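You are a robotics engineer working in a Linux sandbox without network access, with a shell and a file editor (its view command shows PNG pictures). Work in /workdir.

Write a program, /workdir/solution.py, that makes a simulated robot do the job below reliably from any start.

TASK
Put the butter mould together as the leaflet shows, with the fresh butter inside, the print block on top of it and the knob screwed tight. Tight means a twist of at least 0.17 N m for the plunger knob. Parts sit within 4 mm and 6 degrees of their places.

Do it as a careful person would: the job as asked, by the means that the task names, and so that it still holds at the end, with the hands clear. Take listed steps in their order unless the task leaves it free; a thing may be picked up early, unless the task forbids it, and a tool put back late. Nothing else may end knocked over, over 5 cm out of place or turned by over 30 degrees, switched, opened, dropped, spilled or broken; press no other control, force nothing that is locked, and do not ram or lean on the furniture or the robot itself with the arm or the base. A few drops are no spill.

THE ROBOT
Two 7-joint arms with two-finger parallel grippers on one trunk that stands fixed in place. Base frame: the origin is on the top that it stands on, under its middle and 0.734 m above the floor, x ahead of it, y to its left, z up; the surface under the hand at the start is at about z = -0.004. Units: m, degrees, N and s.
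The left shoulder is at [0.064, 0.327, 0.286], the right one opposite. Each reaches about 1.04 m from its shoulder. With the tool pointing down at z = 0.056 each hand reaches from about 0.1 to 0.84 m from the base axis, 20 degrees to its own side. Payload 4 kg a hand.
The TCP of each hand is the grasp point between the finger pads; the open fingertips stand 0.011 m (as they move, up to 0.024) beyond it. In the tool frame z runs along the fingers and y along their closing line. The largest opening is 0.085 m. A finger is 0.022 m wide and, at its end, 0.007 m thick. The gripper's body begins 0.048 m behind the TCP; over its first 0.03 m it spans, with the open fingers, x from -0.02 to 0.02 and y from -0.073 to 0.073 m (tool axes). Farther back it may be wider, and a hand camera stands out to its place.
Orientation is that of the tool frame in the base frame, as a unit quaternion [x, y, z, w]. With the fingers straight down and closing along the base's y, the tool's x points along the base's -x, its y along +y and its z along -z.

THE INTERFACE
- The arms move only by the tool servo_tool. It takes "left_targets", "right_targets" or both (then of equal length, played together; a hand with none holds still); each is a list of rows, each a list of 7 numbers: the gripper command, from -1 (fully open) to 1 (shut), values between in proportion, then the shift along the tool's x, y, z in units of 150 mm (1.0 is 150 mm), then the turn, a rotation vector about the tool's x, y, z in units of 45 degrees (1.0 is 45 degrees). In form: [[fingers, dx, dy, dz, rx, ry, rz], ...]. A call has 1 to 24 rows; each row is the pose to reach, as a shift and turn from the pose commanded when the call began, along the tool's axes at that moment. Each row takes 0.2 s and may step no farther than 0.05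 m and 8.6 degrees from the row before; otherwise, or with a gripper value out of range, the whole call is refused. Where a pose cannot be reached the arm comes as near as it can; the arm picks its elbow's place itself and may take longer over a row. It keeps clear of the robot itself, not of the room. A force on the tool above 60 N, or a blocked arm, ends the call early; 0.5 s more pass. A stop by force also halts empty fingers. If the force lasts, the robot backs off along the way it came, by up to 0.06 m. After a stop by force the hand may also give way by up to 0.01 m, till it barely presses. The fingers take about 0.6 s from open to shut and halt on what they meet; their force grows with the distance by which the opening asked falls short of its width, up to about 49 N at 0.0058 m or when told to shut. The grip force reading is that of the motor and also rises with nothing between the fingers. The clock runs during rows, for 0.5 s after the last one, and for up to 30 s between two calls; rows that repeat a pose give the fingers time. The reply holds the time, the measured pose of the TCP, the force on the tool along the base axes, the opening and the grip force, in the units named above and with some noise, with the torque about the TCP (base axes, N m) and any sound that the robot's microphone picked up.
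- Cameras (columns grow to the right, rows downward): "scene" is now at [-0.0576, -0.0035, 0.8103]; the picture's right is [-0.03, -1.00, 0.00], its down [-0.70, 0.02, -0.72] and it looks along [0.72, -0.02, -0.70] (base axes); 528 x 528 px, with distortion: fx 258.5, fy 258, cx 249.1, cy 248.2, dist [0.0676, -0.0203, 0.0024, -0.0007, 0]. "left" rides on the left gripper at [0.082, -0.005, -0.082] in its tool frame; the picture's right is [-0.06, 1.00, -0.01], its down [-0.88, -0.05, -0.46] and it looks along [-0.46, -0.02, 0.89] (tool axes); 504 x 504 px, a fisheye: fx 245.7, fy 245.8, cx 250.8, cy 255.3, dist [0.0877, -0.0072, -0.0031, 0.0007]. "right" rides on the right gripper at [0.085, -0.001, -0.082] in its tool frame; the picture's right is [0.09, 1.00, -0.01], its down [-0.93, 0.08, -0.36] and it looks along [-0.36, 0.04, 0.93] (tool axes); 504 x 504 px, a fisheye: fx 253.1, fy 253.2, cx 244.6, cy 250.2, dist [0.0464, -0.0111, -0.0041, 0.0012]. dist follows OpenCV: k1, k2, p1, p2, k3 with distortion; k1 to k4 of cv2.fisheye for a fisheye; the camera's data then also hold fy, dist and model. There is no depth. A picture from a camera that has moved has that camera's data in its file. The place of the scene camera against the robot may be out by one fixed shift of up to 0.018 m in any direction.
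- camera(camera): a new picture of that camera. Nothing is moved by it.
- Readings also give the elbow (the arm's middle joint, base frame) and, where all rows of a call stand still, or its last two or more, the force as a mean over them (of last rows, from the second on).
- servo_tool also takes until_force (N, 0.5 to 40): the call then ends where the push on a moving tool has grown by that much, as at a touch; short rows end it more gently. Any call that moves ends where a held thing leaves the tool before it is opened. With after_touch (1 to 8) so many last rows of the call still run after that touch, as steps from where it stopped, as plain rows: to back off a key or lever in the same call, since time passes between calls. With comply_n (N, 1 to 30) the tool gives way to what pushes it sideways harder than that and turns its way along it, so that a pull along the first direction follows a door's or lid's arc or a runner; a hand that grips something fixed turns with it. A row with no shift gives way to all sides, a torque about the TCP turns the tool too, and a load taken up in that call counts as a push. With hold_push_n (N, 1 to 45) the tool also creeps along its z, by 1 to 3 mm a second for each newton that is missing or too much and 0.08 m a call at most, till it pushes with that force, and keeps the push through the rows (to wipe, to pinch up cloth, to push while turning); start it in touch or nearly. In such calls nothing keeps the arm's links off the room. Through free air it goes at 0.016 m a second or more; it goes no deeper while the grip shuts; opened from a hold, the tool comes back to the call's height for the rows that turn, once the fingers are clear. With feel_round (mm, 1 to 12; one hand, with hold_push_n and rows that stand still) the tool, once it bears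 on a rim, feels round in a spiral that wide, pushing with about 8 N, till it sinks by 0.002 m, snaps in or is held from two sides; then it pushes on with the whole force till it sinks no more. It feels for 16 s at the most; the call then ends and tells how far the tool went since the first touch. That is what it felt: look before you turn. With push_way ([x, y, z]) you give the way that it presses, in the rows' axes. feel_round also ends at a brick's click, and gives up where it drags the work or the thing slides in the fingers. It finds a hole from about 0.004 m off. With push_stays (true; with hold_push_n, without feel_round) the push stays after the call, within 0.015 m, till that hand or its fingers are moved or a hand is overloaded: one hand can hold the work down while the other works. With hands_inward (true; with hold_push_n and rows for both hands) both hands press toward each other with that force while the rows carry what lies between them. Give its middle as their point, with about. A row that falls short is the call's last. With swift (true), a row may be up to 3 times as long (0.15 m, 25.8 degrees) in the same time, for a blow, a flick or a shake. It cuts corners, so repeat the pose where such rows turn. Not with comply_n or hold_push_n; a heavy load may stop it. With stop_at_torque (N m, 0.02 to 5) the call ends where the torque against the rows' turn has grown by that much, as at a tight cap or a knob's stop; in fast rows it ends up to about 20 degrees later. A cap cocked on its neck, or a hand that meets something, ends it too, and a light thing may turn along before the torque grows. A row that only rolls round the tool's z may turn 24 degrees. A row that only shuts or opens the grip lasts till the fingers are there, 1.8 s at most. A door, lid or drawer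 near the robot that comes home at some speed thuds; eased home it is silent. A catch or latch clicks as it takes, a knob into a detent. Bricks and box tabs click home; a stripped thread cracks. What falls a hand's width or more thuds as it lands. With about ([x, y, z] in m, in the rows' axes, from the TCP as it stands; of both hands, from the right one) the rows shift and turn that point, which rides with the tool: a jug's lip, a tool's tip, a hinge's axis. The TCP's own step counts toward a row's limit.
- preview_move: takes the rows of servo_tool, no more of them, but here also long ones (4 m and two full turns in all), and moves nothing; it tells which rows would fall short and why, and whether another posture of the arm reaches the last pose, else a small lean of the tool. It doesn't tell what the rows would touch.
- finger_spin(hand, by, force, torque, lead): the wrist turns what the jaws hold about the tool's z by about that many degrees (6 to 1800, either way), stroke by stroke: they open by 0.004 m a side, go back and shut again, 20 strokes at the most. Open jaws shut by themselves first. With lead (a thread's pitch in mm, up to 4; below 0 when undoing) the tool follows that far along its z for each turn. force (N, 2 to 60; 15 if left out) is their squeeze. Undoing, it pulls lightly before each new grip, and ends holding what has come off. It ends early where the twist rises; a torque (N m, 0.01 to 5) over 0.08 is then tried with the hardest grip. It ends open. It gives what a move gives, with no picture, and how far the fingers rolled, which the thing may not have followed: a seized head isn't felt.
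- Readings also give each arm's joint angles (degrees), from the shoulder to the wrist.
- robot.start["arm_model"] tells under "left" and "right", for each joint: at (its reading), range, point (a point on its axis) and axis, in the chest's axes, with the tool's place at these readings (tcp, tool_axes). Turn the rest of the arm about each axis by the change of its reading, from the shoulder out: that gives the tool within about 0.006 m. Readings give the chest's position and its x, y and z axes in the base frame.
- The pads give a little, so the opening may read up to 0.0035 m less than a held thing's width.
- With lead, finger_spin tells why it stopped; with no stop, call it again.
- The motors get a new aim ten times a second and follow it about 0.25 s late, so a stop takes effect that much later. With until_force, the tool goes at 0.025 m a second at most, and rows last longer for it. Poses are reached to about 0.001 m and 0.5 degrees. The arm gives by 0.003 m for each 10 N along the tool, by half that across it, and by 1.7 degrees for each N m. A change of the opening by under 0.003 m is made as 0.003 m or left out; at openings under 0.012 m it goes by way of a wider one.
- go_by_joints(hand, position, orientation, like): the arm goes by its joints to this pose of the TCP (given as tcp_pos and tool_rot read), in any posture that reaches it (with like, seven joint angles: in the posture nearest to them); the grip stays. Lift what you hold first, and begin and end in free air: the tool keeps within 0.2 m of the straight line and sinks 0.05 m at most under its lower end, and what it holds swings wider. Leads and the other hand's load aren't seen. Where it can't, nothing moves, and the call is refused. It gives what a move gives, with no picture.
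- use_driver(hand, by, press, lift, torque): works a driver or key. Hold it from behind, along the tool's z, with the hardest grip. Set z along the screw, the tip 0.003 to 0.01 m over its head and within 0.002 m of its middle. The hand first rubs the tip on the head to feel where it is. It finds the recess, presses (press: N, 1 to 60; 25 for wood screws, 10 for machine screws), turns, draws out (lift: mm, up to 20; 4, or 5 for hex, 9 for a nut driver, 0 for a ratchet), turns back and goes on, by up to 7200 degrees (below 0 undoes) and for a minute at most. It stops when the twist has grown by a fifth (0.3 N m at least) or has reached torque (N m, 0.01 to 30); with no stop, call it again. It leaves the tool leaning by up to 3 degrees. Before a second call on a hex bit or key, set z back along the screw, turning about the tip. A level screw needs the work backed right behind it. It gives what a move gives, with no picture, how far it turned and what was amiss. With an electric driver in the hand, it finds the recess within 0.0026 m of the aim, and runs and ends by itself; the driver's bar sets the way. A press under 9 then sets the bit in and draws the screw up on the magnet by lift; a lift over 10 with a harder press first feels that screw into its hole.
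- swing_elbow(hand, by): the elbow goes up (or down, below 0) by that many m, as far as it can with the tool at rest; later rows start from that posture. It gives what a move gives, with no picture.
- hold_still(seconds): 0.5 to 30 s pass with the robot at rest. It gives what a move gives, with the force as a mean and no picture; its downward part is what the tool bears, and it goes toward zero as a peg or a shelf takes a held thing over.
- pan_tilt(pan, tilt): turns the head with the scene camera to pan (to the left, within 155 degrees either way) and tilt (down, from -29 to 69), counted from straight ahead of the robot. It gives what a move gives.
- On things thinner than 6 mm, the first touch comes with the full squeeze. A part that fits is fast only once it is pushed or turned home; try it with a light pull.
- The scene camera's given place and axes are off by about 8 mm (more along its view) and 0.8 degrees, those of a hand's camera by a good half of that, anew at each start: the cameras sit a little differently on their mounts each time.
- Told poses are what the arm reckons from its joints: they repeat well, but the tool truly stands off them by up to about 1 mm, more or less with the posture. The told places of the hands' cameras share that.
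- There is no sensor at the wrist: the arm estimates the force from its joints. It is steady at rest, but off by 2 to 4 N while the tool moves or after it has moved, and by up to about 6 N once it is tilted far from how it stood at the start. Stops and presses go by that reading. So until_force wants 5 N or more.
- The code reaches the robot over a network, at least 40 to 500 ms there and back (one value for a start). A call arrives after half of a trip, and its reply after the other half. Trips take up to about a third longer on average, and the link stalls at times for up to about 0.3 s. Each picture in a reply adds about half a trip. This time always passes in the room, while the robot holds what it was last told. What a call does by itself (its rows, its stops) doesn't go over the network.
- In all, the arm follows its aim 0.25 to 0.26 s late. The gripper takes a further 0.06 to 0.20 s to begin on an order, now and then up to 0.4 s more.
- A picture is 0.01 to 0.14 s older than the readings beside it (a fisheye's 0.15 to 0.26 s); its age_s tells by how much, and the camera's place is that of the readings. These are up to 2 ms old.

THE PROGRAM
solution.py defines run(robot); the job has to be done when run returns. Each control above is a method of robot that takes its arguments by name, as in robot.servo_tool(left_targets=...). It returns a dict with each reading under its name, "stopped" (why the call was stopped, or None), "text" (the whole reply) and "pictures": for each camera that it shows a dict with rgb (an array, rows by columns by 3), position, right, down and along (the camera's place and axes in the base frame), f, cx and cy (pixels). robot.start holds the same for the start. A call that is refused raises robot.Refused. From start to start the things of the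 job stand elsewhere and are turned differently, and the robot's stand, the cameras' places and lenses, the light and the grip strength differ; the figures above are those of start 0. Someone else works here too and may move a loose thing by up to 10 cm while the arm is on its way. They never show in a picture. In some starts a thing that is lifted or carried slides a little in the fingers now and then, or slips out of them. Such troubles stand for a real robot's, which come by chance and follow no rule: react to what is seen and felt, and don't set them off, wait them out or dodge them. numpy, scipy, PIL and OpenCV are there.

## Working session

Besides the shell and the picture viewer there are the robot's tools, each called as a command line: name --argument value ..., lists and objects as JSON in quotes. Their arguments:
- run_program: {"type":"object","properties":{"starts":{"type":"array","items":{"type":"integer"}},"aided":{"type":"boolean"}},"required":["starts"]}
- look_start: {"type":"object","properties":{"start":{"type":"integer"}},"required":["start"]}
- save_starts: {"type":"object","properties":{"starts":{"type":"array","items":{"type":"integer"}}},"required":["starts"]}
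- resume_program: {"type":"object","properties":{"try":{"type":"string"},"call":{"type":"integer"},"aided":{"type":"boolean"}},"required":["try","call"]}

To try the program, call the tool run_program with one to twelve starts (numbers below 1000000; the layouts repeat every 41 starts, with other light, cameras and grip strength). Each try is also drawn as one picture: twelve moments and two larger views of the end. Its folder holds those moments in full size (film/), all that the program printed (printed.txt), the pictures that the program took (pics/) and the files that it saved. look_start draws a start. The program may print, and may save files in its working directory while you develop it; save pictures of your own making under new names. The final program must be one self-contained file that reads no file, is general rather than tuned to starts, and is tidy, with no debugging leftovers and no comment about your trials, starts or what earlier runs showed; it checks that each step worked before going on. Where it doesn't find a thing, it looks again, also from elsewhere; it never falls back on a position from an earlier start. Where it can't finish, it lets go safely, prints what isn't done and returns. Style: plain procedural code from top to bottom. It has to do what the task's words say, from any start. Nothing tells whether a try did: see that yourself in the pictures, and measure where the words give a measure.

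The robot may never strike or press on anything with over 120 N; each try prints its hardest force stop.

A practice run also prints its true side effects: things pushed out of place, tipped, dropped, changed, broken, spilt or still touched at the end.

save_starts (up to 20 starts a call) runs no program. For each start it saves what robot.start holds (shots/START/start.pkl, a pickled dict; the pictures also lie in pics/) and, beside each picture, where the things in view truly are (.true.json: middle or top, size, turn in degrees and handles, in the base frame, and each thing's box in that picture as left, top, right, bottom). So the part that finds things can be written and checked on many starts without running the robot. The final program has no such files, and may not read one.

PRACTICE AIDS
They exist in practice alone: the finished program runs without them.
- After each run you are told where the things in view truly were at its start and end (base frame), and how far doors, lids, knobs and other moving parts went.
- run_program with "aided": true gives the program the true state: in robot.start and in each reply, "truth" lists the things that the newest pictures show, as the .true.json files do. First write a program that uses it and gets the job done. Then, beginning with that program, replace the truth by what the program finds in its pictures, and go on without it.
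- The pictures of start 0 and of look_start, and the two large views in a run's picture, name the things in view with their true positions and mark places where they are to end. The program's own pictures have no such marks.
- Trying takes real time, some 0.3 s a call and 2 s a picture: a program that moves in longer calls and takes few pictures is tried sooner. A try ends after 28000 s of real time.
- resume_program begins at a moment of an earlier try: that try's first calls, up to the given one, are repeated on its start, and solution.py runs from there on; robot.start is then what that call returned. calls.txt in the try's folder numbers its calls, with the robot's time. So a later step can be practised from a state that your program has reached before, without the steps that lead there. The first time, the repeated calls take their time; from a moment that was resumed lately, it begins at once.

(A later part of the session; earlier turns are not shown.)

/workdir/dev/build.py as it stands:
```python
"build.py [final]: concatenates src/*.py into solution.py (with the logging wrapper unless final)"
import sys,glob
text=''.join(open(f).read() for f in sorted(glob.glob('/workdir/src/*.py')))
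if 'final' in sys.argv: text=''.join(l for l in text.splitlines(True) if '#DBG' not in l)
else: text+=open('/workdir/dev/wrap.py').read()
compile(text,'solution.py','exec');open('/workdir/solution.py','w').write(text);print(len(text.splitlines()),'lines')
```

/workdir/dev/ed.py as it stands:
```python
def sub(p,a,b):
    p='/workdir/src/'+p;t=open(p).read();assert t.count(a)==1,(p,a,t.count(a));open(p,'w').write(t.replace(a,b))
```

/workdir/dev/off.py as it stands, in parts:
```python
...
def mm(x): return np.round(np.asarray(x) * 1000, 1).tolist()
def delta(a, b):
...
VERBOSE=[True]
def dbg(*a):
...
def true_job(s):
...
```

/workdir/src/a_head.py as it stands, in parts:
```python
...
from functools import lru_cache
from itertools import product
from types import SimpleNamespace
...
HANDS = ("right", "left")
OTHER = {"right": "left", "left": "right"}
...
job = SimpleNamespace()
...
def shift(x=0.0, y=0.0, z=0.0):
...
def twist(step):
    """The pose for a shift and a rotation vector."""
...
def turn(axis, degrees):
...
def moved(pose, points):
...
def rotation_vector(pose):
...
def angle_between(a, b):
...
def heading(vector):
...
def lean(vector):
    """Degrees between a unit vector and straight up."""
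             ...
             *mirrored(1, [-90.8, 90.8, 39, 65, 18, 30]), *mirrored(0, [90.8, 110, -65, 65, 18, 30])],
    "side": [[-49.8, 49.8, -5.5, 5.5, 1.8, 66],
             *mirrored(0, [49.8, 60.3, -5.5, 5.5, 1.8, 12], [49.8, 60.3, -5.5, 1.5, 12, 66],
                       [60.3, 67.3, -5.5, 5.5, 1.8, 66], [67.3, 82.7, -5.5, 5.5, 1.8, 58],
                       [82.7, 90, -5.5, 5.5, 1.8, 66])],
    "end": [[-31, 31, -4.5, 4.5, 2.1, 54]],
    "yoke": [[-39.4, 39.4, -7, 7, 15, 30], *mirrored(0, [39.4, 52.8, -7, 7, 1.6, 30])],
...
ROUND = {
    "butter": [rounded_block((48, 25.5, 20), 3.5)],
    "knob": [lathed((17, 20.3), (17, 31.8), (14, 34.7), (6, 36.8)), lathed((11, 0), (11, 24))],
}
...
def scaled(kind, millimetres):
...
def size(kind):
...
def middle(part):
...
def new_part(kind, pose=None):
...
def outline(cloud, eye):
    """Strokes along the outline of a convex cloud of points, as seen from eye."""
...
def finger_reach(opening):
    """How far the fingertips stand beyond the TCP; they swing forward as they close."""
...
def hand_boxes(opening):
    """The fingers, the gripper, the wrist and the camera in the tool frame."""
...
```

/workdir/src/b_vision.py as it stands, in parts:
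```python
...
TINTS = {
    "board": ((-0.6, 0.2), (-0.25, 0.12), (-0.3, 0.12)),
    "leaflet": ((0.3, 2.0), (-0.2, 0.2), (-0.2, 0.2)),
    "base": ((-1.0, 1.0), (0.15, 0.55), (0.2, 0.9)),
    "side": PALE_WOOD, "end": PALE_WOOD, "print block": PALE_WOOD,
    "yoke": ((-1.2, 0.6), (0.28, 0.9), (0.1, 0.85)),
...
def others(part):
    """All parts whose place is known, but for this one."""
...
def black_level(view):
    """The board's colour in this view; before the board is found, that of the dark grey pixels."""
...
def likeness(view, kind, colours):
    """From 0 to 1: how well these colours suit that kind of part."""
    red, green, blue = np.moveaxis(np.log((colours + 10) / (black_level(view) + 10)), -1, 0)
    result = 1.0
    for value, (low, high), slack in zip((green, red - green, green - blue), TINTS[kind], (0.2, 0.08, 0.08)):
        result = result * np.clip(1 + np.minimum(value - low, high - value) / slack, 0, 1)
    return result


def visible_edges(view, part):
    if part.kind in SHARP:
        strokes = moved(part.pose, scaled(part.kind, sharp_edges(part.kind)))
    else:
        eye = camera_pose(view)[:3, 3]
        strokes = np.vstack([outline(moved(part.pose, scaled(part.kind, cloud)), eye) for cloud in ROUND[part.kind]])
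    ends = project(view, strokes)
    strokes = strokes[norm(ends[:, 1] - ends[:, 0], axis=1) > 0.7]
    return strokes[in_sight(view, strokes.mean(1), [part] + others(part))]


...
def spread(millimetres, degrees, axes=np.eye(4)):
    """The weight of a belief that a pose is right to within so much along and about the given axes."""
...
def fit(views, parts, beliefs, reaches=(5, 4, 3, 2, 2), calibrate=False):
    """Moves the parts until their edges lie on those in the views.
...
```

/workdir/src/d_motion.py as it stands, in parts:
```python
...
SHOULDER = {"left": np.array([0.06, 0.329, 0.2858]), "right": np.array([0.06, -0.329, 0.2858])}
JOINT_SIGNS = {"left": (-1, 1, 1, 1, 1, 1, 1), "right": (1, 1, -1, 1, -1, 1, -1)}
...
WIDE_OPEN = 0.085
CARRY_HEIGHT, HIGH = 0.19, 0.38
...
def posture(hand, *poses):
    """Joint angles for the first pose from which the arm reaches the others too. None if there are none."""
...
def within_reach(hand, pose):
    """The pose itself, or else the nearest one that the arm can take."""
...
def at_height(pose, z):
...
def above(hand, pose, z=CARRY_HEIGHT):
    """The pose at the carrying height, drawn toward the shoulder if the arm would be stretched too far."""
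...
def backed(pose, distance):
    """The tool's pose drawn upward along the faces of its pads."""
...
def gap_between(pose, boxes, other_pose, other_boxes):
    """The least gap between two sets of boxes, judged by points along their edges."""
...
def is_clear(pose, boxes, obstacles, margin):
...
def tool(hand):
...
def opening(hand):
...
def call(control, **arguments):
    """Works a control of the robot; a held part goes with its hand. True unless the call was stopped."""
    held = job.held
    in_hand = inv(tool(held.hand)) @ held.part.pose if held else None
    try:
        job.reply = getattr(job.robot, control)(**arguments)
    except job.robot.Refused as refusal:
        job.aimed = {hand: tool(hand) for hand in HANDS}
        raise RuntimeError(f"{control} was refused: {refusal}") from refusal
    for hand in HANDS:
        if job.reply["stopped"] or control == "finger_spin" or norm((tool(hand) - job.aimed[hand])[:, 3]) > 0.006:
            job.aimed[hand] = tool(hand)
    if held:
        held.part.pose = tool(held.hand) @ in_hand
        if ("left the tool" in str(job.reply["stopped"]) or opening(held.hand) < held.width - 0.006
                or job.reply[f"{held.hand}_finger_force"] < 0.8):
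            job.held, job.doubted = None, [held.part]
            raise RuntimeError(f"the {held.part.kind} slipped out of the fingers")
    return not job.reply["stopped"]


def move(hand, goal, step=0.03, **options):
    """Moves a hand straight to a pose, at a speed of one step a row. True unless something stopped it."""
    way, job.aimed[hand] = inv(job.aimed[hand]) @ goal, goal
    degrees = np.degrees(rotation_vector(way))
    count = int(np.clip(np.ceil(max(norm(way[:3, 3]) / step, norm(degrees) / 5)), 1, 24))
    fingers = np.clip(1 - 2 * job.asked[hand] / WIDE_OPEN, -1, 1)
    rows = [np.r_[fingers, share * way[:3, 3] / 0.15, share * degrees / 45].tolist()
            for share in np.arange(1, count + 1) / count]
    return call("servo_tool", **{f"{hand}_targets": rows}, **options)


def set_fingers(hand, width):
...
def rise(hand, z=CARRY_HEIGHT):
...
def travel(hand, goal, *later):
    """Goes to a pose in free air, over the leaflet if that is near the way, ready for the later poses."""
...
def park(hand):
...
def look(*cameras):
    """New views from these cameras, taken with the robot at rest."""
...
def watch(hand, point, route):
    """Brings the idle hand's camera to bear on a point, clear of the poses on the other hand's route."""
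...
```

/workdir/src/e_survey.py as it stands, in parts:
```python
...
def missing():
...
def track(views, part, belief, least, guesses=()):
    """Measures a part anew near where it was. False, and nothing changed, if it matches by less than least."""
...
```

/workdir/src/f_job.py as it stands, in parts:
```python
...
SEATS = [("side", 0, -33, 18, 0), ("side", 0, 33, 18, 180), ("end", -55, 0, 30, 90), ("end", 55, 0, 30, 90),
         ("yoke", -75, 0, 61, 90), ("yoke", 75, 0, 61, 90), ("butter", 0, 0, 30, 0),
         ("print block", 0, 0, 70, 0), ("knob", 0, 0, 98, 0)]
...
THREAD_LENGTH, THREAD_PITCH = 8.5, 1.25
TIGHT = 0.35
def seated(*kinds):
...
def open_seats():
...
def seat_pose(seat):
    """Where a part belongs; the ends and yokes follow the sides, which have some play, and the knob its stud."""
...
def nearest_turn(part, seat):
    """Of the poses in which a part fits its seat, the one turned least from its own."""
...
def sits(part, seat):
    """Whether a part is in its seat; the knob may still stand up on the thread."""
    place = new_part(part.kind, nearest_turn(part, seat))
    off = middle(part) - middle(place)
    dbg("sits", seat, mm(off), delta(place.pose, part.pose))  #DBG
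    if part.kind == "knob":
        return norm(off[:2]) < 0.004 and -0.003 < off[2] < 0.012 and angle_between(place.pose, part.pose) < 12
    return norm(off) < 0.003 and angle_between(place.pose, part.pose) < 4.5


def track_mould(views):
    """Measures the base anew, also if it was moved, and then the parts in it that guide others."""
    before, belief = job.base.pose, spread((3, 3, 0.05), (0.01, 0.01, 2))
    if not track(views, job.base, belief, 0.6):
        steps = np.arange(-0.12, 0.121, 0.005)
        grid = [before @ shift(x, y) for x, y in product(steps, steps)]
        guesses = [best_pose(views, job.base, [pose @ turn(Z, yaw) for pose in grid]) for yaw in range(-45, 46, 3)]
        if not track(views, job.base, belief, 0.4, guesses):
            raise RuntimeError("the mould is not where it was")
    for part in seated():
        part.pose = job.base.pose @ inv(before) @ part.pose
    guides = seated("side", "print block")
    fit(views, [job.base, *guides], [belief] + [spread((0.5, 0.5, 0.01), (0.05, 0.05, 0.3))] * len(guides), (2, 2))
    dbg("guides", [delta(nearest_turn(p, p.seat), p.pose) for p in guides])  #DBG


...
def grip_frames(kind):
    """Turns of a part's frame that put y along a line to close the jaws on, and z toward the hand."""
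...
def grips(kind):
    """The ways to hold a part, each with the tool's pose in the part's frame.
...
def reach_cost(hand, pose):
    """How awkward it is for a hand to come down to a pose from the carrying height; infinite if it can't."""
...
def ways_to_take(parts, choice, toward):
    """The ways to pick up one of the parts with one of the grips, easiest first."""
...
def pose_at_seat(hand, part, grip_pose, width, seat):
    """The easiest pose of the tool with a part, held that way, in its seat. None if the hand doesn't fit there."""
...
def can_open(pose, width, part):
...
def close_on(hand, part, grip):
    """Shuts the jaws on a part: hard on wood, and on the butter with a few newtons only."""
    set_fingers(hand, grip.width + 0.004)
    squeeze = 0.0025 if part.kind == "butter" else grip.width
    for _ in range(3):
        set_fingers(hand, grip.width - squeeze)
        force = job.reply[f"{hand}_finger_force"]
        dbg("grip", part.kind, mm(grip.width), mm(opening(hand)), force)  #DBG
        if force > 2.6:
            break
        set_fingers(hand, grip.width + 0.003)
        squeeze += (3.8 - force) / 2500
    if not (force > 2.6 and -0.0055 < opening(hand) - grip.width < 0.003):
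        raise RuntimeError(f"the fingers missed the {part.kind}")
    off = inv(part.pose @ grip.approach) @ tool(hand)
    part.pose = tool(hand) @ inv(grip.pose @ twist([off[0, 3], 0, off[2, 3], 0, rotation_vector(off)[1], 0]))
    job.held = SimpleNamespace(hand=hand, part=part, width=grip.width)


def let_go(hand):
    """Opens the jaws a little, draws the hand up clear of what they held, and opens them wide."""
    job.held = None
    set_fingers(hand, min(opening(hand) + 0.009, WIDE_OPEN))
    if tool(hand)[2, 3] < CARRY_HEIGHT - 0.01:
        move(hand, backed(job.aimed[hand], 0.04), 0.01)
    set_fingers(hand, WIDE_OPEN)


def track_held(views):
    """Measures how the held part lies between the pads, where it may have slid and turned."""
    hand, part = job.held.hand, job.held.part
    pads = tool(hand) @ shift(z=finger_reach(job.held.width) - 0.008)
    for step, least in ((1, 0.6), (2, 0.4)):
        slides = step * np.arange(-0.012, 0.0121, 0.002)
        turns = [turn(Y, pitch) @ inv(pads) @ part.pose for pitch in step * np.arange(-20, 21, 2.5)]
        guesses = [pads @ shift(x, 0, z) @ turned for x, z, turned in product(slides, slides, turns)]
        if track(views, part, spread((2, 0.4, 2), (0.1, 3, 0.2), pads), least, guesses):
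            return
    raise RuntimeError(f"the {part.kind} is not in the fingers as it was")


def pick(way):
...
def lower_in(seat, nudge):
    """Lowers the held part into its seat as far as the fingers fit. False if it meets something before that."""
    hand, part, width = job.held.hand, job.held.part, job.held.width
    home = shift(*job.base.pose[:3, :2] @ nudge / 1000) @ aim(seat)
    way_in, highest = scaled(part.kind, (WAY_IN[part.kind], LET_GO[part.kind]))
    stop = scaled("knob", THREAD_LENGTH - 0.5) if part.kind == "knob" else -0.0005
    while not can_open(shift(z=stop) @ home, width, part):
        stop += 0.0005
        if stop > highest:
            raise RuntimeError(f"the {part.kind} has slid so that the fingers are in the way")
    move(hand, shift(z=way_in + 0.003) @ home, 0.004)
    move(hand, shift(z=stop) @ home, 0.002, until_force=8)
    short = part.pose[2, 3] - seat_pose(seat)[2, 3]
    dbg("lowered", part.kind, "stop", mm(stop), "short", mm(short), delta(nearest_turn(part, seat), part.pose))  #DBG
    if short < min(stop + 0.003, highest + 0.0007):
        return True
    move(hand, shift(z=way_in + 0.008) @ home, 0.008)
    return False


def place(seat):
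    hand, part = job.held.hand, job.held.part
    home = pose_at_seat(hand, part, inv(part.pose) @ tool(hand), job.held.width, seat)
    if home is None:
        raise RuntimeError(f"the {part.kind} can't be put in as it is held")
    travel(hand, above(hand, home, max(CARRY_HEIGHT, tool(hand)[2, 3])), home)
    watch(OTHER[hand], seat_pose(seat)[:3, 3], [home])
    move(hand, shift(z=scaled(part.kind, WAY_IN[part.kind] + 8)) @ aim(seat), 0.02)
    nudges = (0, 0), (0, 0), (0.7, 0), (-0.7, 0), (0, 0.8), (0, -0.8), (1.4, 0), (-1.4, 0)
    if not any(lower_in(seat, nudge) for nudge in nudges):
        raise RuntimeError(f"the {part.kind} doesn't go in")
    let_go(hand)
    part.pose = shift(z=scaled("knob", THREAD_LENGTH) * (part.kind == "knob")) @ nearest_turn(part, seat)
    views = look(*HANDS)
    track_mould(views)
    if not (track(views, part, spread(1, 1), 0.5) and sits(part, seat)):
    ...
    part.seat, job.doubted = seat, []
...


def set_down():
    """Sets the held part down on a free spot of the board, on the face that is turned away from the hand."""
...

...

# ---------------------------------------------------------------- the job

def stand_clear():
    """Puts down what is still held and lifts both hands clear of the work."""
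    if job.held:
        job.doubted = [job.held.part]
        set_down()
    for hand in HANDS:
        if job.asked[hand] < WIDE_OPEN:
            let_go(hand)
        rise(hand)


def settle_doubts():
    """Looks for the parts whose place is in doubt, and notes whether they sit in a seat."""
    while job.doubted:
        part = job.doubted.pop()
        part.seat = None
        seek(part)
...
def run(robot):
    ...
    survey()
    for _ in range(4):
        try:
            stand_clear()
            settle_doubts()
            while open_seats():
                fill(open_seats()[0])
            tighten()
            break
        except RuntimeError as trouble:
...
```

View /workdir/view/m.png

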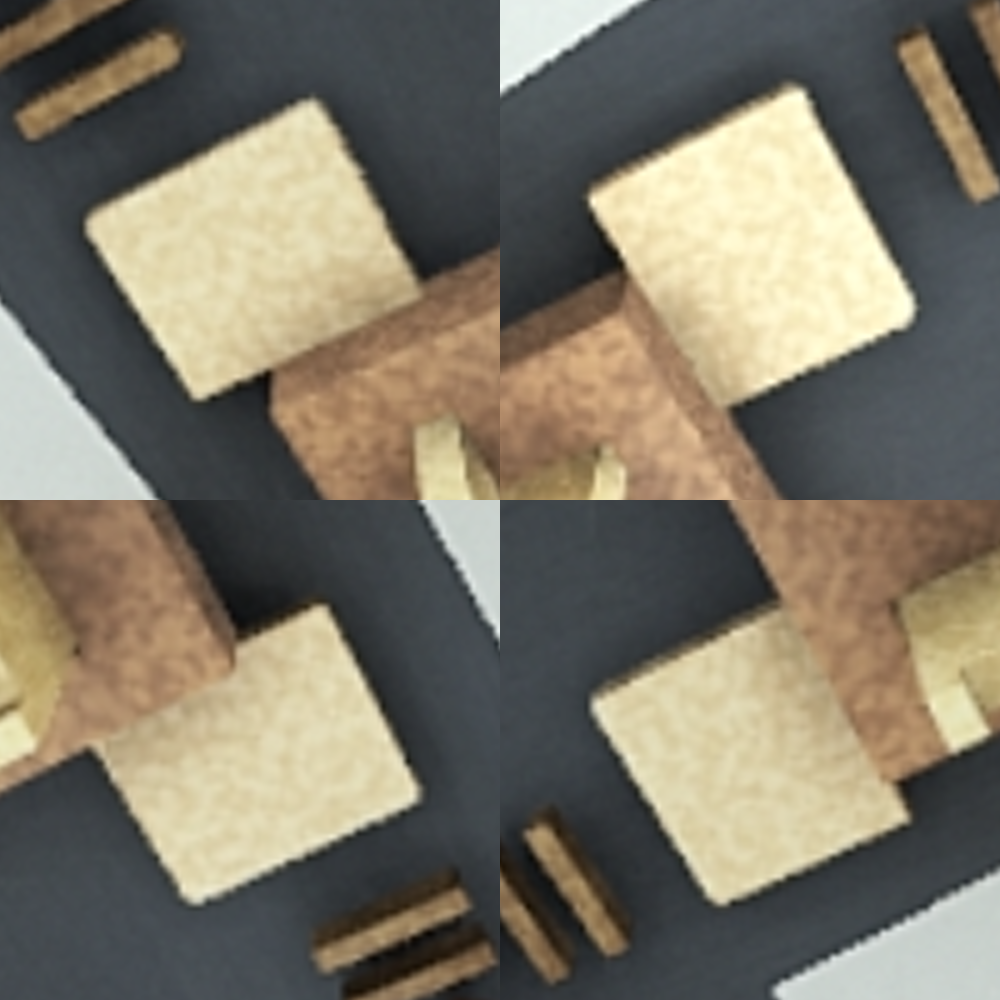

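```bash
cd /workdir && grep -c REFUSED runs/011_*/log.txt | tr '\n' ' '; cp -r src /tmp/src_ctx2; cat > dev/t.py <<'EOF'
from ed import sub
# ---- shapes
sub('a_head.py','''    "side": [[-49.8, 49.8, -5.5, 5.5, 1.8, 66],
''','''    "side": [[-49.8, 49.8, -5.5, 5.5, 1.8, 66], [-88, 88, -3.5, 3.5, 0, 1.8],
''')
sub('a_head.py','''[[-31, 31, -4.5, 4.5, 2.1, 54]],''','''[[-31, 31, -4.5, 4.5, 2.1, 54], [-29, 29, -2.5, 2.5, 0, 2.1]],''')
# ---- vision
sub('b_vision.py','''    """From 0 to 1: how well these colours suit that kind of part."""
    red, green, blue = np.moveaxis(np.log((colours + 10) / (black_level(view) + 10)), -1, 0)
    result = 1.0
    for value, (low, high), slack in zip((green, red - green, green - blue), TINTS[kind], (0.2, 0.08, 0.08)):
        result = result * np.clip(1 + np.minimum(value - low, high - value) / slack, 0, 1)
    return result
''','''    """From 0 to 1: how well these colours suit that kind of part. An overexposed channel may truly be brighter."""
    red, green, blue = np.moveaxis(np.log((colours + 10) / (black_level(view) + 10)), -1, 0)
    more_red, more_green, _ = np.moveaxis(np.clip((colours - 238) / 50, 0, 0.25), -1, 0)
    measures = (green, 0, 0.2), (red - green, more_red, 0.08), (green - blue, more_green, 0.08)
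    result = 1.0
    for (value, more, slack), (low, high) in zip(measures, TINTS[kind]):
        result = result * np.clip(1 + np.minimum(value + more - low, high - value) / slack, 0, 1)
    return result


def squash(part):
    """Factors on a part's length, thickness and height: held butter is as narrow as the jaws."""
    if part.kind != "butter" or not job.held or job.held.part is not part:
        return np.ones(3)
    line = np.abs(inv(part.pose) @ tool(job.held.hand))[:3, 1]
    return 1 - line * (1 - opening(job.held.hand) / job.held.width)
''')
sub('b_vision.py','''        strokes = np.vstack([outline(moved(part.pose, scaled(part.kind, cloud)), eye) for cloud in ROUND[part.kind]])
''','''        clouds = [moved(part.pose, scaled(part.kind, cloud) * squash(part)) for cloud in ROUND[part.kind]]
        strokes = np.vstack([outline(cloud, eye) for cloud in clouds])
''')
# ---- motion
sub('d_motion.py','''def move(hand, goal, step=0.03, **options):
    """Moves a hand straight to a pose, at a speed of one step a row. True unless something stopped it."""
    way, job.aimed[hand] = inv(job.aimed[hand]) @ goal, goal
    degrees = np.degrees(rotation_vector(way))
    count = int(np.clip(np.ceil(max(norm(way[:3, 3]) / step, norm(degrees) / 5)), 1, 24))
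    fingers = np.clip(1 - 2 * job.asked[hand] / WIDE_OPEN, -1, 1)
    rows = [np.r_[fingers, share * way[:3, 3] / 0.15, share * degrees / 45].tolist()
            for share in np.arange(1, count + 1) / count]
    return call("servo_tool", **{f"{hand}_targets": rows}, **options)
''','''def follow(hand, poses, **options):
    """Moves a hand through poses, one a row. True unless something stopped it."""
    ways, job.aimed[hand] = [inv(job.aimed[hand]) @ pose for pose in poses], poses[-1]
    fingers = np.clip(1 - 2 * job.asked[hand] / WIDE_OPEN, -1, 1)
    rows = [np.r_[fingers, way[:3, 3] / 0.15, np.degrees(rotation_vector(way)) / 45].tolist() for way in ways]
    return call("servo_tool", **{f"{hand}_targets": rows}, **options)


def move(hand, goal, step=0.03, **options):
    """Moves a hand straight to a pose, at a speed of one step a row."""
    start = job.aimed[hand]
    way = np.r_[(inv(start) @ goal)[:3, 3], rotation_vector(inv(start) @ goal)]
    count = int(np.clip(np.ceil(max(norm(way[:3]) / step, np.degrees(norm(way[3:])) / 5)), 1, 24))
    return follow(hand, [start @ twist(way * row / count) for row in range(1, count + 1)], **options)
''')
# ---- job
sub('f_job.py','''    off = middle(part) - middle(place)
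''','''    off = np.maximum(middle(part) - middle(place), (-np.inf, -np.inf, 0))
''')
sub('f_job.py','''norm(off[:2]) < 0.004 and -0.003 < off[2] < 0.012 and angle_between(place.pose, part.pose) < 12''','''norm(off[:2]) < 0.003 and off[2] < 0.012 and angle_between(place.pose, part.pose) < 8''')
sub('f_job.py','''    off = np.maximum(middle(part) - middle(place), (-np.inf, -np.inf, 0))
''','''    off = middle(part) - middle(place)
''')
sub('f_job.py','''    if part.kind == "knob":
        return norm(off[:2]) < 0.003 and off[2] < 0.012 and angle_between(place.pose, part.pose) < 8
    return norm(off) < 0.003 and angle_between(place.pose, part.pose) < 4.5
''','''    height, angle = (0.012, 8) if part.kind == "knob" else (0.002, 4.5)
    return norm(off[:2]) < 0.0033 and -0.006 < off[2] < height and angle_between(place.pose, part.pose) < angle
''')
sub('f_job.py','''    """Measures the base anew, also if it was moved, and then the parts in it that guide others."""''','''    """Measures the base anew, also if it was moved, and with it a held part and those that guide it in."""''')
sub('f_job.py','''    fit(views, [job.base, *guides], [belief] + [spread((0.5, 0.5, 0.01), (0.05, 0.05, 0.3))] * len(guides), (2, 2))
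    dbg("guides", [delta(nearest_turn(p, p.seat), p.pose) for p in guides])  #DBG
''','''    parts, beliefs = [job.base, *guides], [belief] + [spread((0.5, 0.5, 0.01), (0.05, 0.05, 0.3))] * len(guides)
    if job.held:
        parts, beliefs = parts + [job.held.part], beliefs + [spread(1, (0.1, 1, 0.3), tool(job.held.hand))]
    was = parts[-1].pose  #DBG
    fit(views, parts, beliefs, (2, 2, 2))
    dbg("guides", [delta(nearest_turn(p, p.seat), p.pose) for p in guides], "last", delta(was, parts[-1].pose))  #DBG
''')
sub('f_job.py','''    track_mould(views)
    track_held(views)
    return nearest''','''    track_held(views)
    track_mould(views)
    return nearest''')
sub('f_job.py','spread((2, 0.4, 2), (0.1, 3, 0.2), pads)','spread((2, 1, 2), (0.1, 3, 0.2), pads)')
sub('f_job.py','squeeze = 0.0025 if','squeeze = 0.0022 if')
sub('f_job.py','''        if force > 2.6:
            break''','''        if force > 2.4:
            break''')
sub('f_job.py','(3.8 - force) / 2500','(3.4 - force) / 2500')
sub('f_job.py','if not (force > 2.6 and','if not (force > 2.4 and')
sub('f_job.py','''    """Opens the jaws a little, draws the hand up clear of what they held, and opens them wide."""
    job.held = None
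    set_fingers(hand, min(opening(hand) + 0.009, WIDE_OPEN))
    if tool(hand)[2, 3] < CARRY_HEIGHT - 0.01:
        move(hand, backed(job.aimed[hand], 0.04), 0.01)
''','''    """Opens the jaws a little, draws the hand clear of what they held, and opens them wide."""
    if job.held and job.held.hand == hand:
        job.held = None
    set_fingers(hand, min(opening(hand) + 0.009, WIDE_OPEN))
    if job.held:
        move(hand, job.aimed[hand] @ shift(z=-0.07), 0.01)
    elif tool(hand)[2, 3] < CARRY_HEIGHT - 0.01:
        move(hand, backed(job.aimed[hand], 0.04), 0.01)
''')
sub('f_job.py','THREAD_LENGTH - 0.5) if','THREAD_LENGTH - 1.5) if')
sub('f_job.py','''def place(seat):
''','''def catch_thread():
    """Rubs the knob round on the stud under a light push, so that it sinks onto the thread."""
    hand, knob = job.held.hand, job.held.part
    on_thread = seat_pose(SEATS[-1])[2, 3] + scaled("knob", THREAD_LENGTH)
    centre = at_height(job.aimed[hand], on_thread - 0.0015 + (tool(hand) - knob.pose)[2, 3])
    for radius in (0.0015, 0.003):
        follow(hand, [shift(*radius * turn(Z, yaw)[:3, 0]) @ centre for yaw in range(0, 400, 20)] + [centre])
        dbg("rubbed", mm(knob.pose[2, 3] - on_thread))  #DBG
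        if knob.pose[2, 3] < on_thread + 0.0003:
            break


def place(seat):
''')
sub('f_job.py','''        raise RuntimeError(f"the {part.kind} doesn't go in")
''','''        raise RuntimeError(f"the {part.kind} doesn't go in")
    if part.kind == "knob":
        catch_thread()
''')
t=open('/workdir/src/f_job.py').read()
i=t.index('def set_down():');j=t.index('# ---------------------------------------------------------------- the job')
t=t[:i]+'''def free_spots(hand, part, grip_pose):
    """Poses of the tool that set a held part down on the board, on the face away from the hand; easiest first."""
    rest = inv(min(grip_frames(part.kind), key=lambda frame: frame[:, 2] @ grip_pose[:, 2]))
    half = np.abs(rest[:3, :3]) @ size(part.kind) / 2
    on_spot = shift(z=half[2]) @ rest @ shift(z=-size(part.kind)[2] / 2) @ grip_pose
    spots = []
    for x, y, yaw in product(np.arange(-0.33, 0.34, 0.03), np.arange(-0.12, 0.13, 0.02), range(0, 360, 90)):
        spot = job.board.pose @ shift(x, y) @ turn(Z, yaw)
        cost = reach_cost(hand, spot @ on_spot) + 5 * abs(norm(spot[:2, 3] - SHOULDER[hand][:2]) - 0.5)
        if cost < np.inf and (np.abs((x, y)) + np.abs(moved(turn(Z, yaw), half))[:2] < size("board")[:2] / 2).all():
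            spots.append((cost, spot))
    for margin, (_, spot) in product((0.035, 0.02, 0.008), sorted(spots, key=lambda entry: entry[0])):
        room = np.array([[(-side, side) for side in half[:2] + margin] + [(0.002, 2 * half[2])]])
        if is_clear(spot, room, others(part), 0):
            yield spot @ on_spot


def set_down():
    hand, part = job.held.hand, job.held.part
    spots = free_spots(hand, part, inv(part.pose) @ tool(hand))
    spot = next((spot for spot in spots if can_open(spot, job.held.width, part)), None)
    if spot is None:
        raise RuntimeError(f"there is no room to put the {part.kind} down")
    job.doubted = [part]
    park(OTHER[hand])
    rise(hand)
    travel(hand, above(hand, spot), spot)
    move(hand, shift(z=0.03) @ spot, 0.02)
    move(hand, spot, 0.002, until_force=7)
    let_go(hand)
    rise(hand)


# ---------------------------------------------------------------- turning a fallen part over

def meeting_pose(grip_poses):
    """Where to hold a part in the air so that both hands reach their grips on it. None if there is no such pose."""
    left, right = (-grip_poses[hand][:3, 2] for hand in ("left", "right"))
    across, up = (left - right) / norm(left - right), (left + right) / norm(left + right)
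    level = np.eye(4)
    level[:3, :3] = np.cross(across, up), across, up
    level = level @ shift(*-sum(grip_poses.values())[:3, 3] / 2)
    for pitch, yaw, x in product((0, -30, 30), (0, 25, -25), (0.56, 0.48)):
        pose = shift(x, 0, 0.25) @ turn(Z, yaw) @ turn(Y, pitch) @ level
        if all(posture(hand, pose @ grip, pose @ grip @ shift(z=-0.08)) is not None
               and is_clear(pose @ grip, hand_boxes(WIDE_OPEN), [job.leaflet, *seated()], 0.04)
               for hand, grip in grip_poses.items()):
            return pose
    return None


def plan_handover(giver, part, held_at, width, seat):
    """The other hand's grip to take a part over and seat it, and the part's pose meanwhile. None if there is none."""
    taker, alone = OTHER[giver], [new_part(part.kind, np.eye(4))]
    choice = [grip for grip in grips(part.kind) if grip.can_place and angle_between(grip.pose, grip.approach) < 1
              and -0.75 < grip.pose[:, 2] @ held_at[:, 2] < 0.2]
    for grip in sorted(choice, key=lambda grip: grip.cost):
        if all(gap_between(held_at @ shift(z=-away), hand_boxes(width + play), grip.pose @ shift(z=-short),
                           hand_boxes(grip.width + gape)) > 0.004
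               for play, away, gape, short in ((0, 0, 0.014, 0), (0.009, 0, 0, 0), (0, 0, 0.014, 0.025),
                                               (0.009, 0.025, 0, 0))):
            pose = meeting_pose({giver: held_at, taker: grip.pose})
            if (pose is not None and is_clear(grip.pose, hand_boxes(grip.width + 0.002), alone, 0)
                    and pose_at_seat(taker, part, grip.pose, grip.width, seat) is not None):
                return grip, pose
    return None


def hand_over(seat):
    """Passes the held part to the other hand, which takes it by its top."""
    giver, taker, part = job.held.hand, OTHER[job.held.hand], job.held.part
    held_at = inv(part.pose) @ tool(giver)
    plan = plan_handover(giver, part, held_at, job.held.width, seat)
    if plan is None:
        raise RuntimeError(f"the {part.kind} can't be passed on as it is held")
    grip, pose = plan
    dbg("handover", part.kind, "cost %.2f" % grip.cost, delta(np.eye(4), grip.pose))  #DBG
    travel(giver, pose @ held_at, pose @ held_at @ shift(z=-0.08))
    travel(taker, pose @ grip.pose @ shift(z=-0.08), pose @ grip.pose)
    track_held(look(*HANDS))
    job.asked[taker] = grip.width + 0.014
    move(taker, part.pose @ grip.pose @ shift(z=-0.035), 0.01)
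    track_held(look(*HANDS))
    if not move(taker, part.pose @ grip.pose, 0.004, until_force=8):
        raise RuntimeError(f"the fingers met something on their way to the {part.kind}")
    close_on(taker, part, grip)
    let_go(giver)
    park(giver)


# ---------------------------------------------------------------- the leaflet's steps

def make_room(part):
    """Moves a part that is hemmed in to a free spot, or else its nearest neighbour."""
    near = [other for other in job.loose if not other.seat and norm(middle(other) - middle(part)) < 0.15]
    for other in sorted(near, key=lambda other: norm(middle(other) - middle(part))):
        for way in ways_to_take([other], grips(other.kind), middle(other)):
            park(OTHER[way.hand])
            pick(way)
            set_down()
            return
    raise RuntimeError(f"no hand can take the {part.kind}")


def fill(seat):
    """Puts a part into a seat: directly, or by way of the other hand if it has fallen over."""
    kind, point = seat[0], seat_pose(seat)[:3, 3]
    parts = [part for part in job.loose if part.kind == kind and not part.seat]
    parts = [part for part in parts if lean(part.pose[:3, 2]) > 20] or parts
    for way in ways_to_take(parts, [grip for grip in grips(kind) if grip.can_place], point):
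        home = pose_at_seat(way.hand, way.part, way.grip.pose, way.grip.width, seat)
        if home is not None:
            watch(OTHER[way.hand], point, [way.part.pose @ way.grip.approach, home])
            pick(way)
            place(seat)
            return
    for way in islice(ways_to_take(parts, grips(kind), point), 100):
        if plan_handover(way.hand, way.part, way.grip.pose, way.grip.width, seat):
            park(OTHER[way.hand])
            pick(way)
            hand_over(seat)
            place(seat)
            return
    make_room(parts[0])


def hold_base(hand):
    """Presses the base down with shut fingers near a corner, the hand leaning out of the other one's way."""
    choice = []
    for x, y, swing, roll in product((-98, 98), (-50, 50), (0, 20, -20, 40, -40), (90, -90)):
        spot = job.base.pose @ shift(*scaled("base", (x, y, 30))) @ turn(Z, heading((x, y)) + swing)
        pose = spot @ shift(z=0.008) @ turn(Y, 225) @ turn(Z, roll) @ shift(z=-finger_reach(0))
        start = shift(z=0.04) @ pose @ shift(z=-0.09)
        if (posture(hand, start, pose) is not None and is_clear(pose, hand_boxes(0), seated(), 0.004)
                and all(is_clear(stop, hand_boxes(0), [job.leaflet], 0.03) for stop in (start, pose))):
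            choice.append((abs(swing) / 100 - spot[1, 0] * np.sign(SHOULDER[hand][1]), start, pose))
    if not choice:
        return
    _, start, pose = min(choice, key=lambda entry: entry[0])
    set_fingers(hand, 0)
    travel(hand, within_reach(hand, at_height(start, CARRY_HEIGHT)))
    travel(hand, start, pose)
    move(hand, pose @ shift(z=-0.02), 0.02)
    move(hand, pose, 0.004, until_force=8)
    follow(hand, [job.aimed[hand]] * 10, hold_push_n=15, push_way=(-pose[2, :3]).tolist(), push_stays=True)


def release_base(hand):
    move(hand, shift(z=0.005) @ tool(hand) @ shift(z=-0.09), 0.015)
    set_fingers(hand, WIDE_OPEN)


def tighten():
    """Screws the knob down in half turns, centred on the mould anew for each, until it takes the twist."""
    knob, stud = seated("knob")[0], moved(job.base.pose, scaled("knob", SEATS[-1][1:4]))
    hand = min(HANDS, key=lambda hand: norm(tool(hand)[:3, 3] - stud))
    width, pitch = size("knob")[1], scaled("knob", THREAD_PITCH)
    centred = shift(*stud + (scaled("knob", 17) + finger_reach(width)) * Z)
    starts = [centred @ turn(Z, yaw) @ turn(Y, 180) for yaw in range(0, 360, 10)]
    start = min((pose for pose in starts if reach_cost(hand, pose) < np.inf),
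                key=lambda pose: abs(posture(hand, pose)[6] * JOINT_SIGNS[hand][6] + 85))
    job.doubted = [knob]
    travel(hand, above(hand, start), start)
    hold_base(OTHER[hand])
    height = knob.pose[2, 3] - stud[2]
    for _ in range(22):
        job.asked[hand] = width + 0.014
        move(hand, shift(z=max(height, 0)) @ start, 0.008)
        if not call("finger_spin", hand=hand, by=170, lead=float(1000 * pitch), torque=TIGHT):
            break
        height -= pitch * 170 / 360
    took_twist = "torque asked for" in str(job.reply["stopped"])
    let_go(hand)
    release_base(OTHER[hand])
    watch(OTHER[hand], stud, [start])
    knob.pose = nearest_turn(knob, SEATS[-1])
    views = look(*HANDS)
    track_mould(views)
    down = track(views, knob, spread(1.5, 0.5), 0.5) and knob.pose[2, 3] - stud[2] < 0.002
    if not (took_twist and down):
        raise RuntimeError("the knob is not tight yet")
    job.tight, job.doubted = True, []


'''+t[j:]
open('/workdir/src/f_job.py','w').write(t)
sub('a_head.py','from itertools import product','from itertools import islice, product')
sub('f_job.py','''    if job.held:
        job.doubted = [job.held.part]
        set_down()
    for hand in HANDS:
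        if job.asked[hand] < WIDE_OPEN:
            let_go(hand)
        rise(hand)
''','''    for hand in HANDS:
        if not (job.held and job.held.hand == hand):
            if job.asked[hand] < WIDE_OPEN:
                let_go(hand)
            rise(hand)
    if job.held:
        set_down()
''')
sub('f_job.py','''    while job.doubted:
        part = job.doubted.pop()
''','''    while job.doubted or missing():
        part = (job.doubted or missing()).pop()
''')
sub('f_job.py','''            while open_seats():
                fill(open_seats()[0])
''','''            while open_seats():
                fill(open_seats()[0])
                settle_doubts()
''')
EOF
cd dev && python3 t.py && python3 build.py && cat > t.py <<'EOF'
from off import *
VERBOSE[0]=False
# offline: handover plans for lying parts, and hold_base choices
for s in (12,5):
    true_job(s);job.held=None
    for k,seat in enumerate(SEATS):
        p=[q for q in job.loose if q.kind==seat[0] and not q.seat][0]
        if k in (1,3,5,6,7,8):
          for rest in (turn(X,90),turn(X,180))[:1+(k in (5,8))]:
            for yaw in (10,80,200):
                h=(np.abs(rest[:3,:3])@size(p.kind))[2]/2
                p.pose=job.board.pose@shift(-.28,-.0,h)@turn(Z,yaw)@rest@shift(z=-size(p.kind)[2]/2)
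                keep=job.parts;job.parts=[q for q in keep if q is p or q.seat or q.kind in('board','base','leaflet')]
                t=time.time();r=None
                for n,way in enumerate(islice(ways_to_take([p],grips(p.kind),np.zeros(3)),100)):
                    r=plan_handover(way.hand,p,way.grip.pose,way.grip.width,seat)
                    if r: break
                print(s,p.kind,round(lean(p.pose[:3,2])),yaw,n,'%.1fs'%(time.time()-t),r and (way.hand,mm(way.grip.width),round(way.grip.cost,1),round(r[0].cost,1)))
                job.parts=keep
        p.pose=seat_pose(seat);p.seat=seat
EOF
python3 t.py
```

```text
runs/011_start0/log.txt:0 runs/011_start10/log.txt:0 runs/011_start12/log.txt:0 runs/011_start2/log.txt:0 runs/011_start29/log.txt:0 runs/011_start4/log.txt:0 runs/011_start5/log.txt:0 runs/011_start9/log.txt:0 1497 lines
12 side 90 10 0 0.6s ('right', 63.9, 0.0, 3.0)
12 side 90 80 0 0.7s ('right', 63.9, 0.0, 3.0)
12 side 90 200 0 0.6s ('right', 63.9, 0.0, 3.0)
12 end 90 10 0 0.9s ('right', 60.0, 0.0, 0.0)
12 end 90 80 1 1.5s ('right', 60.0, 0.0, 0.0)
12 end 90 200 0 0.9s ('right', 60.0, 0.0, 0.0)
12 yoke 90 10 0 1.0s ('right', 14.5, 0.0, 4.2)
12 yoke 90 80 0 1.1s ('right', 14.5, 0.0, 4.2)
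12 yoke 90 200 0 0.9s ('right', 14.5, 0.0, 4.2)
12 yoke 180 10 0 0.8s ('right', 13.6, 0.0, 4.4)
12 yoke 180 80 0 0.9s ('right', 13.6, 0.0, 4.4)
12 yoke 180 200 0 0.8s ('right', 13.6, 0.0, 4.4)
12 butter 90 10 0 0.9s ('right', 38.7, 0.0, 9.3)
12 butter 90 80 0 1.0s ('right', 38.7, 0.0, 9.3)
12 butter 90 200 0 0.8s ('right', 38.7, 0.0, 9.3)
12 print block 90 10 0 0.7s ('right', 27.1, 0.0, 4.2)
12 print block 90 80 0 0.8s ('right', 27.1, 0.0, 4.2)
12 print block 90 200 0 0.7s ('right', 27.1, 0.0, 4.2)
12 knob 90 10 0 1.0s ('right', 32.9, 0.0, 0.0)
12 knob 90 80 0 0.9s ('right', 32.9, 0.0, 0.0)
12 knob 90 200 0 1.2s ('right', 21.3, 0.0, 1.8)
12 knob 180 10 0 1.3s ('right', 32.9, 0.0, 2.4)
12 knob 180 80 0 1.4s ('right', 32.9, 0.0, 2.4)
12 knob 180 200 0 1.4s ('right', 32.9, 0.0, 2.4)
5 side 90 10 0 0.7s ('left', 66.0, 0.0, 2.6)
5 side 90 80 0 0.7s ('left', 66.0, 0.0, 2.6)
5 side 90 200 0 0.7s ('left', 66.0, 0.0, 2.6)
5 end 90 10 0 1.0s ('left', 62.0, 0.0, 0.0)
5 end 90 80 1 1.5s ('left', 62.0, 0.0, 0.0)
5 end 90 200 1 1.5s ('left', 62.0, 0.0, 0.0)
5 yoke 90 10 0 1.0s ('left', 15.0, 0.0, 4.2)
5 yoke 90 80 0 1.0s ('left', 15.0, 0.0, 4.2)
5 yoke 90 200 0 1.0s ('left', 15.0, 0.0, 4.2)
5 yoke 180 10 0 0.8s ('left', 14.0, 0.0, 4.4)
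5 yoke 180 80 0 0.9s ('left', 14.0, 0.0, 4.4)
5 yoke 180 200 0 0.9s ('left', 14.0, 0.0, 4.4)
5 butter 90 10 0 0.8s ('left', 40.0, 0.0, 8.7)
5 butter 90 80 0 0.8s ('left', 40.0, 0.0, 8.7)
5 butter 90 200 0 0.8s ('left', 40.0, 0.0, 8.7)
5 print block 90 10 0 0.7s ('left', 28.0, 0.0, 4.2)
5 print block 90 80 0 0.8s ('left', 28.0, 0.0, 4.2)
5 print block 90 200 0 0.8s ('left', 28.0, 0.0, 4.2)
5 knob 90 10 0 1.2s ('left', 22.0, 0.0, 1.8)
5 knob 90 80 0 1.0s ('right', 34.0, 0.0, 0.0)
5 knob 90 200 0 1.5s ('right', 22.0, 0.0, 1.8)
5 knob 180 10 0 1.8s ('left', 34.0, 0.0, 2.4)
5 knob 180 80 0 1.6s ('left', 34.0, 0.0, 2.4)
5 knob 180 200 0 1.4s ('left', 34.0, 0.0, 2.4)
```

```bash
cd /workdir && cat > dev/t.py <<'EOF'
from ed import sub
sub('f_job.py','''    for _ in range(4):
''','''    for _ in range(len(SEATS) + 6):
''')
sub('f_job.py','''            while open_seats():
                fill(open_seats()[0])
                settle_doubts()
            tighten()
            break
''','''            if not open_seats():
                tighten()
                break
            fill(open_seats()[0])
''')
EOF
cd dev && python3 t.py && python3 build.py
```

```text
1496 lines
```

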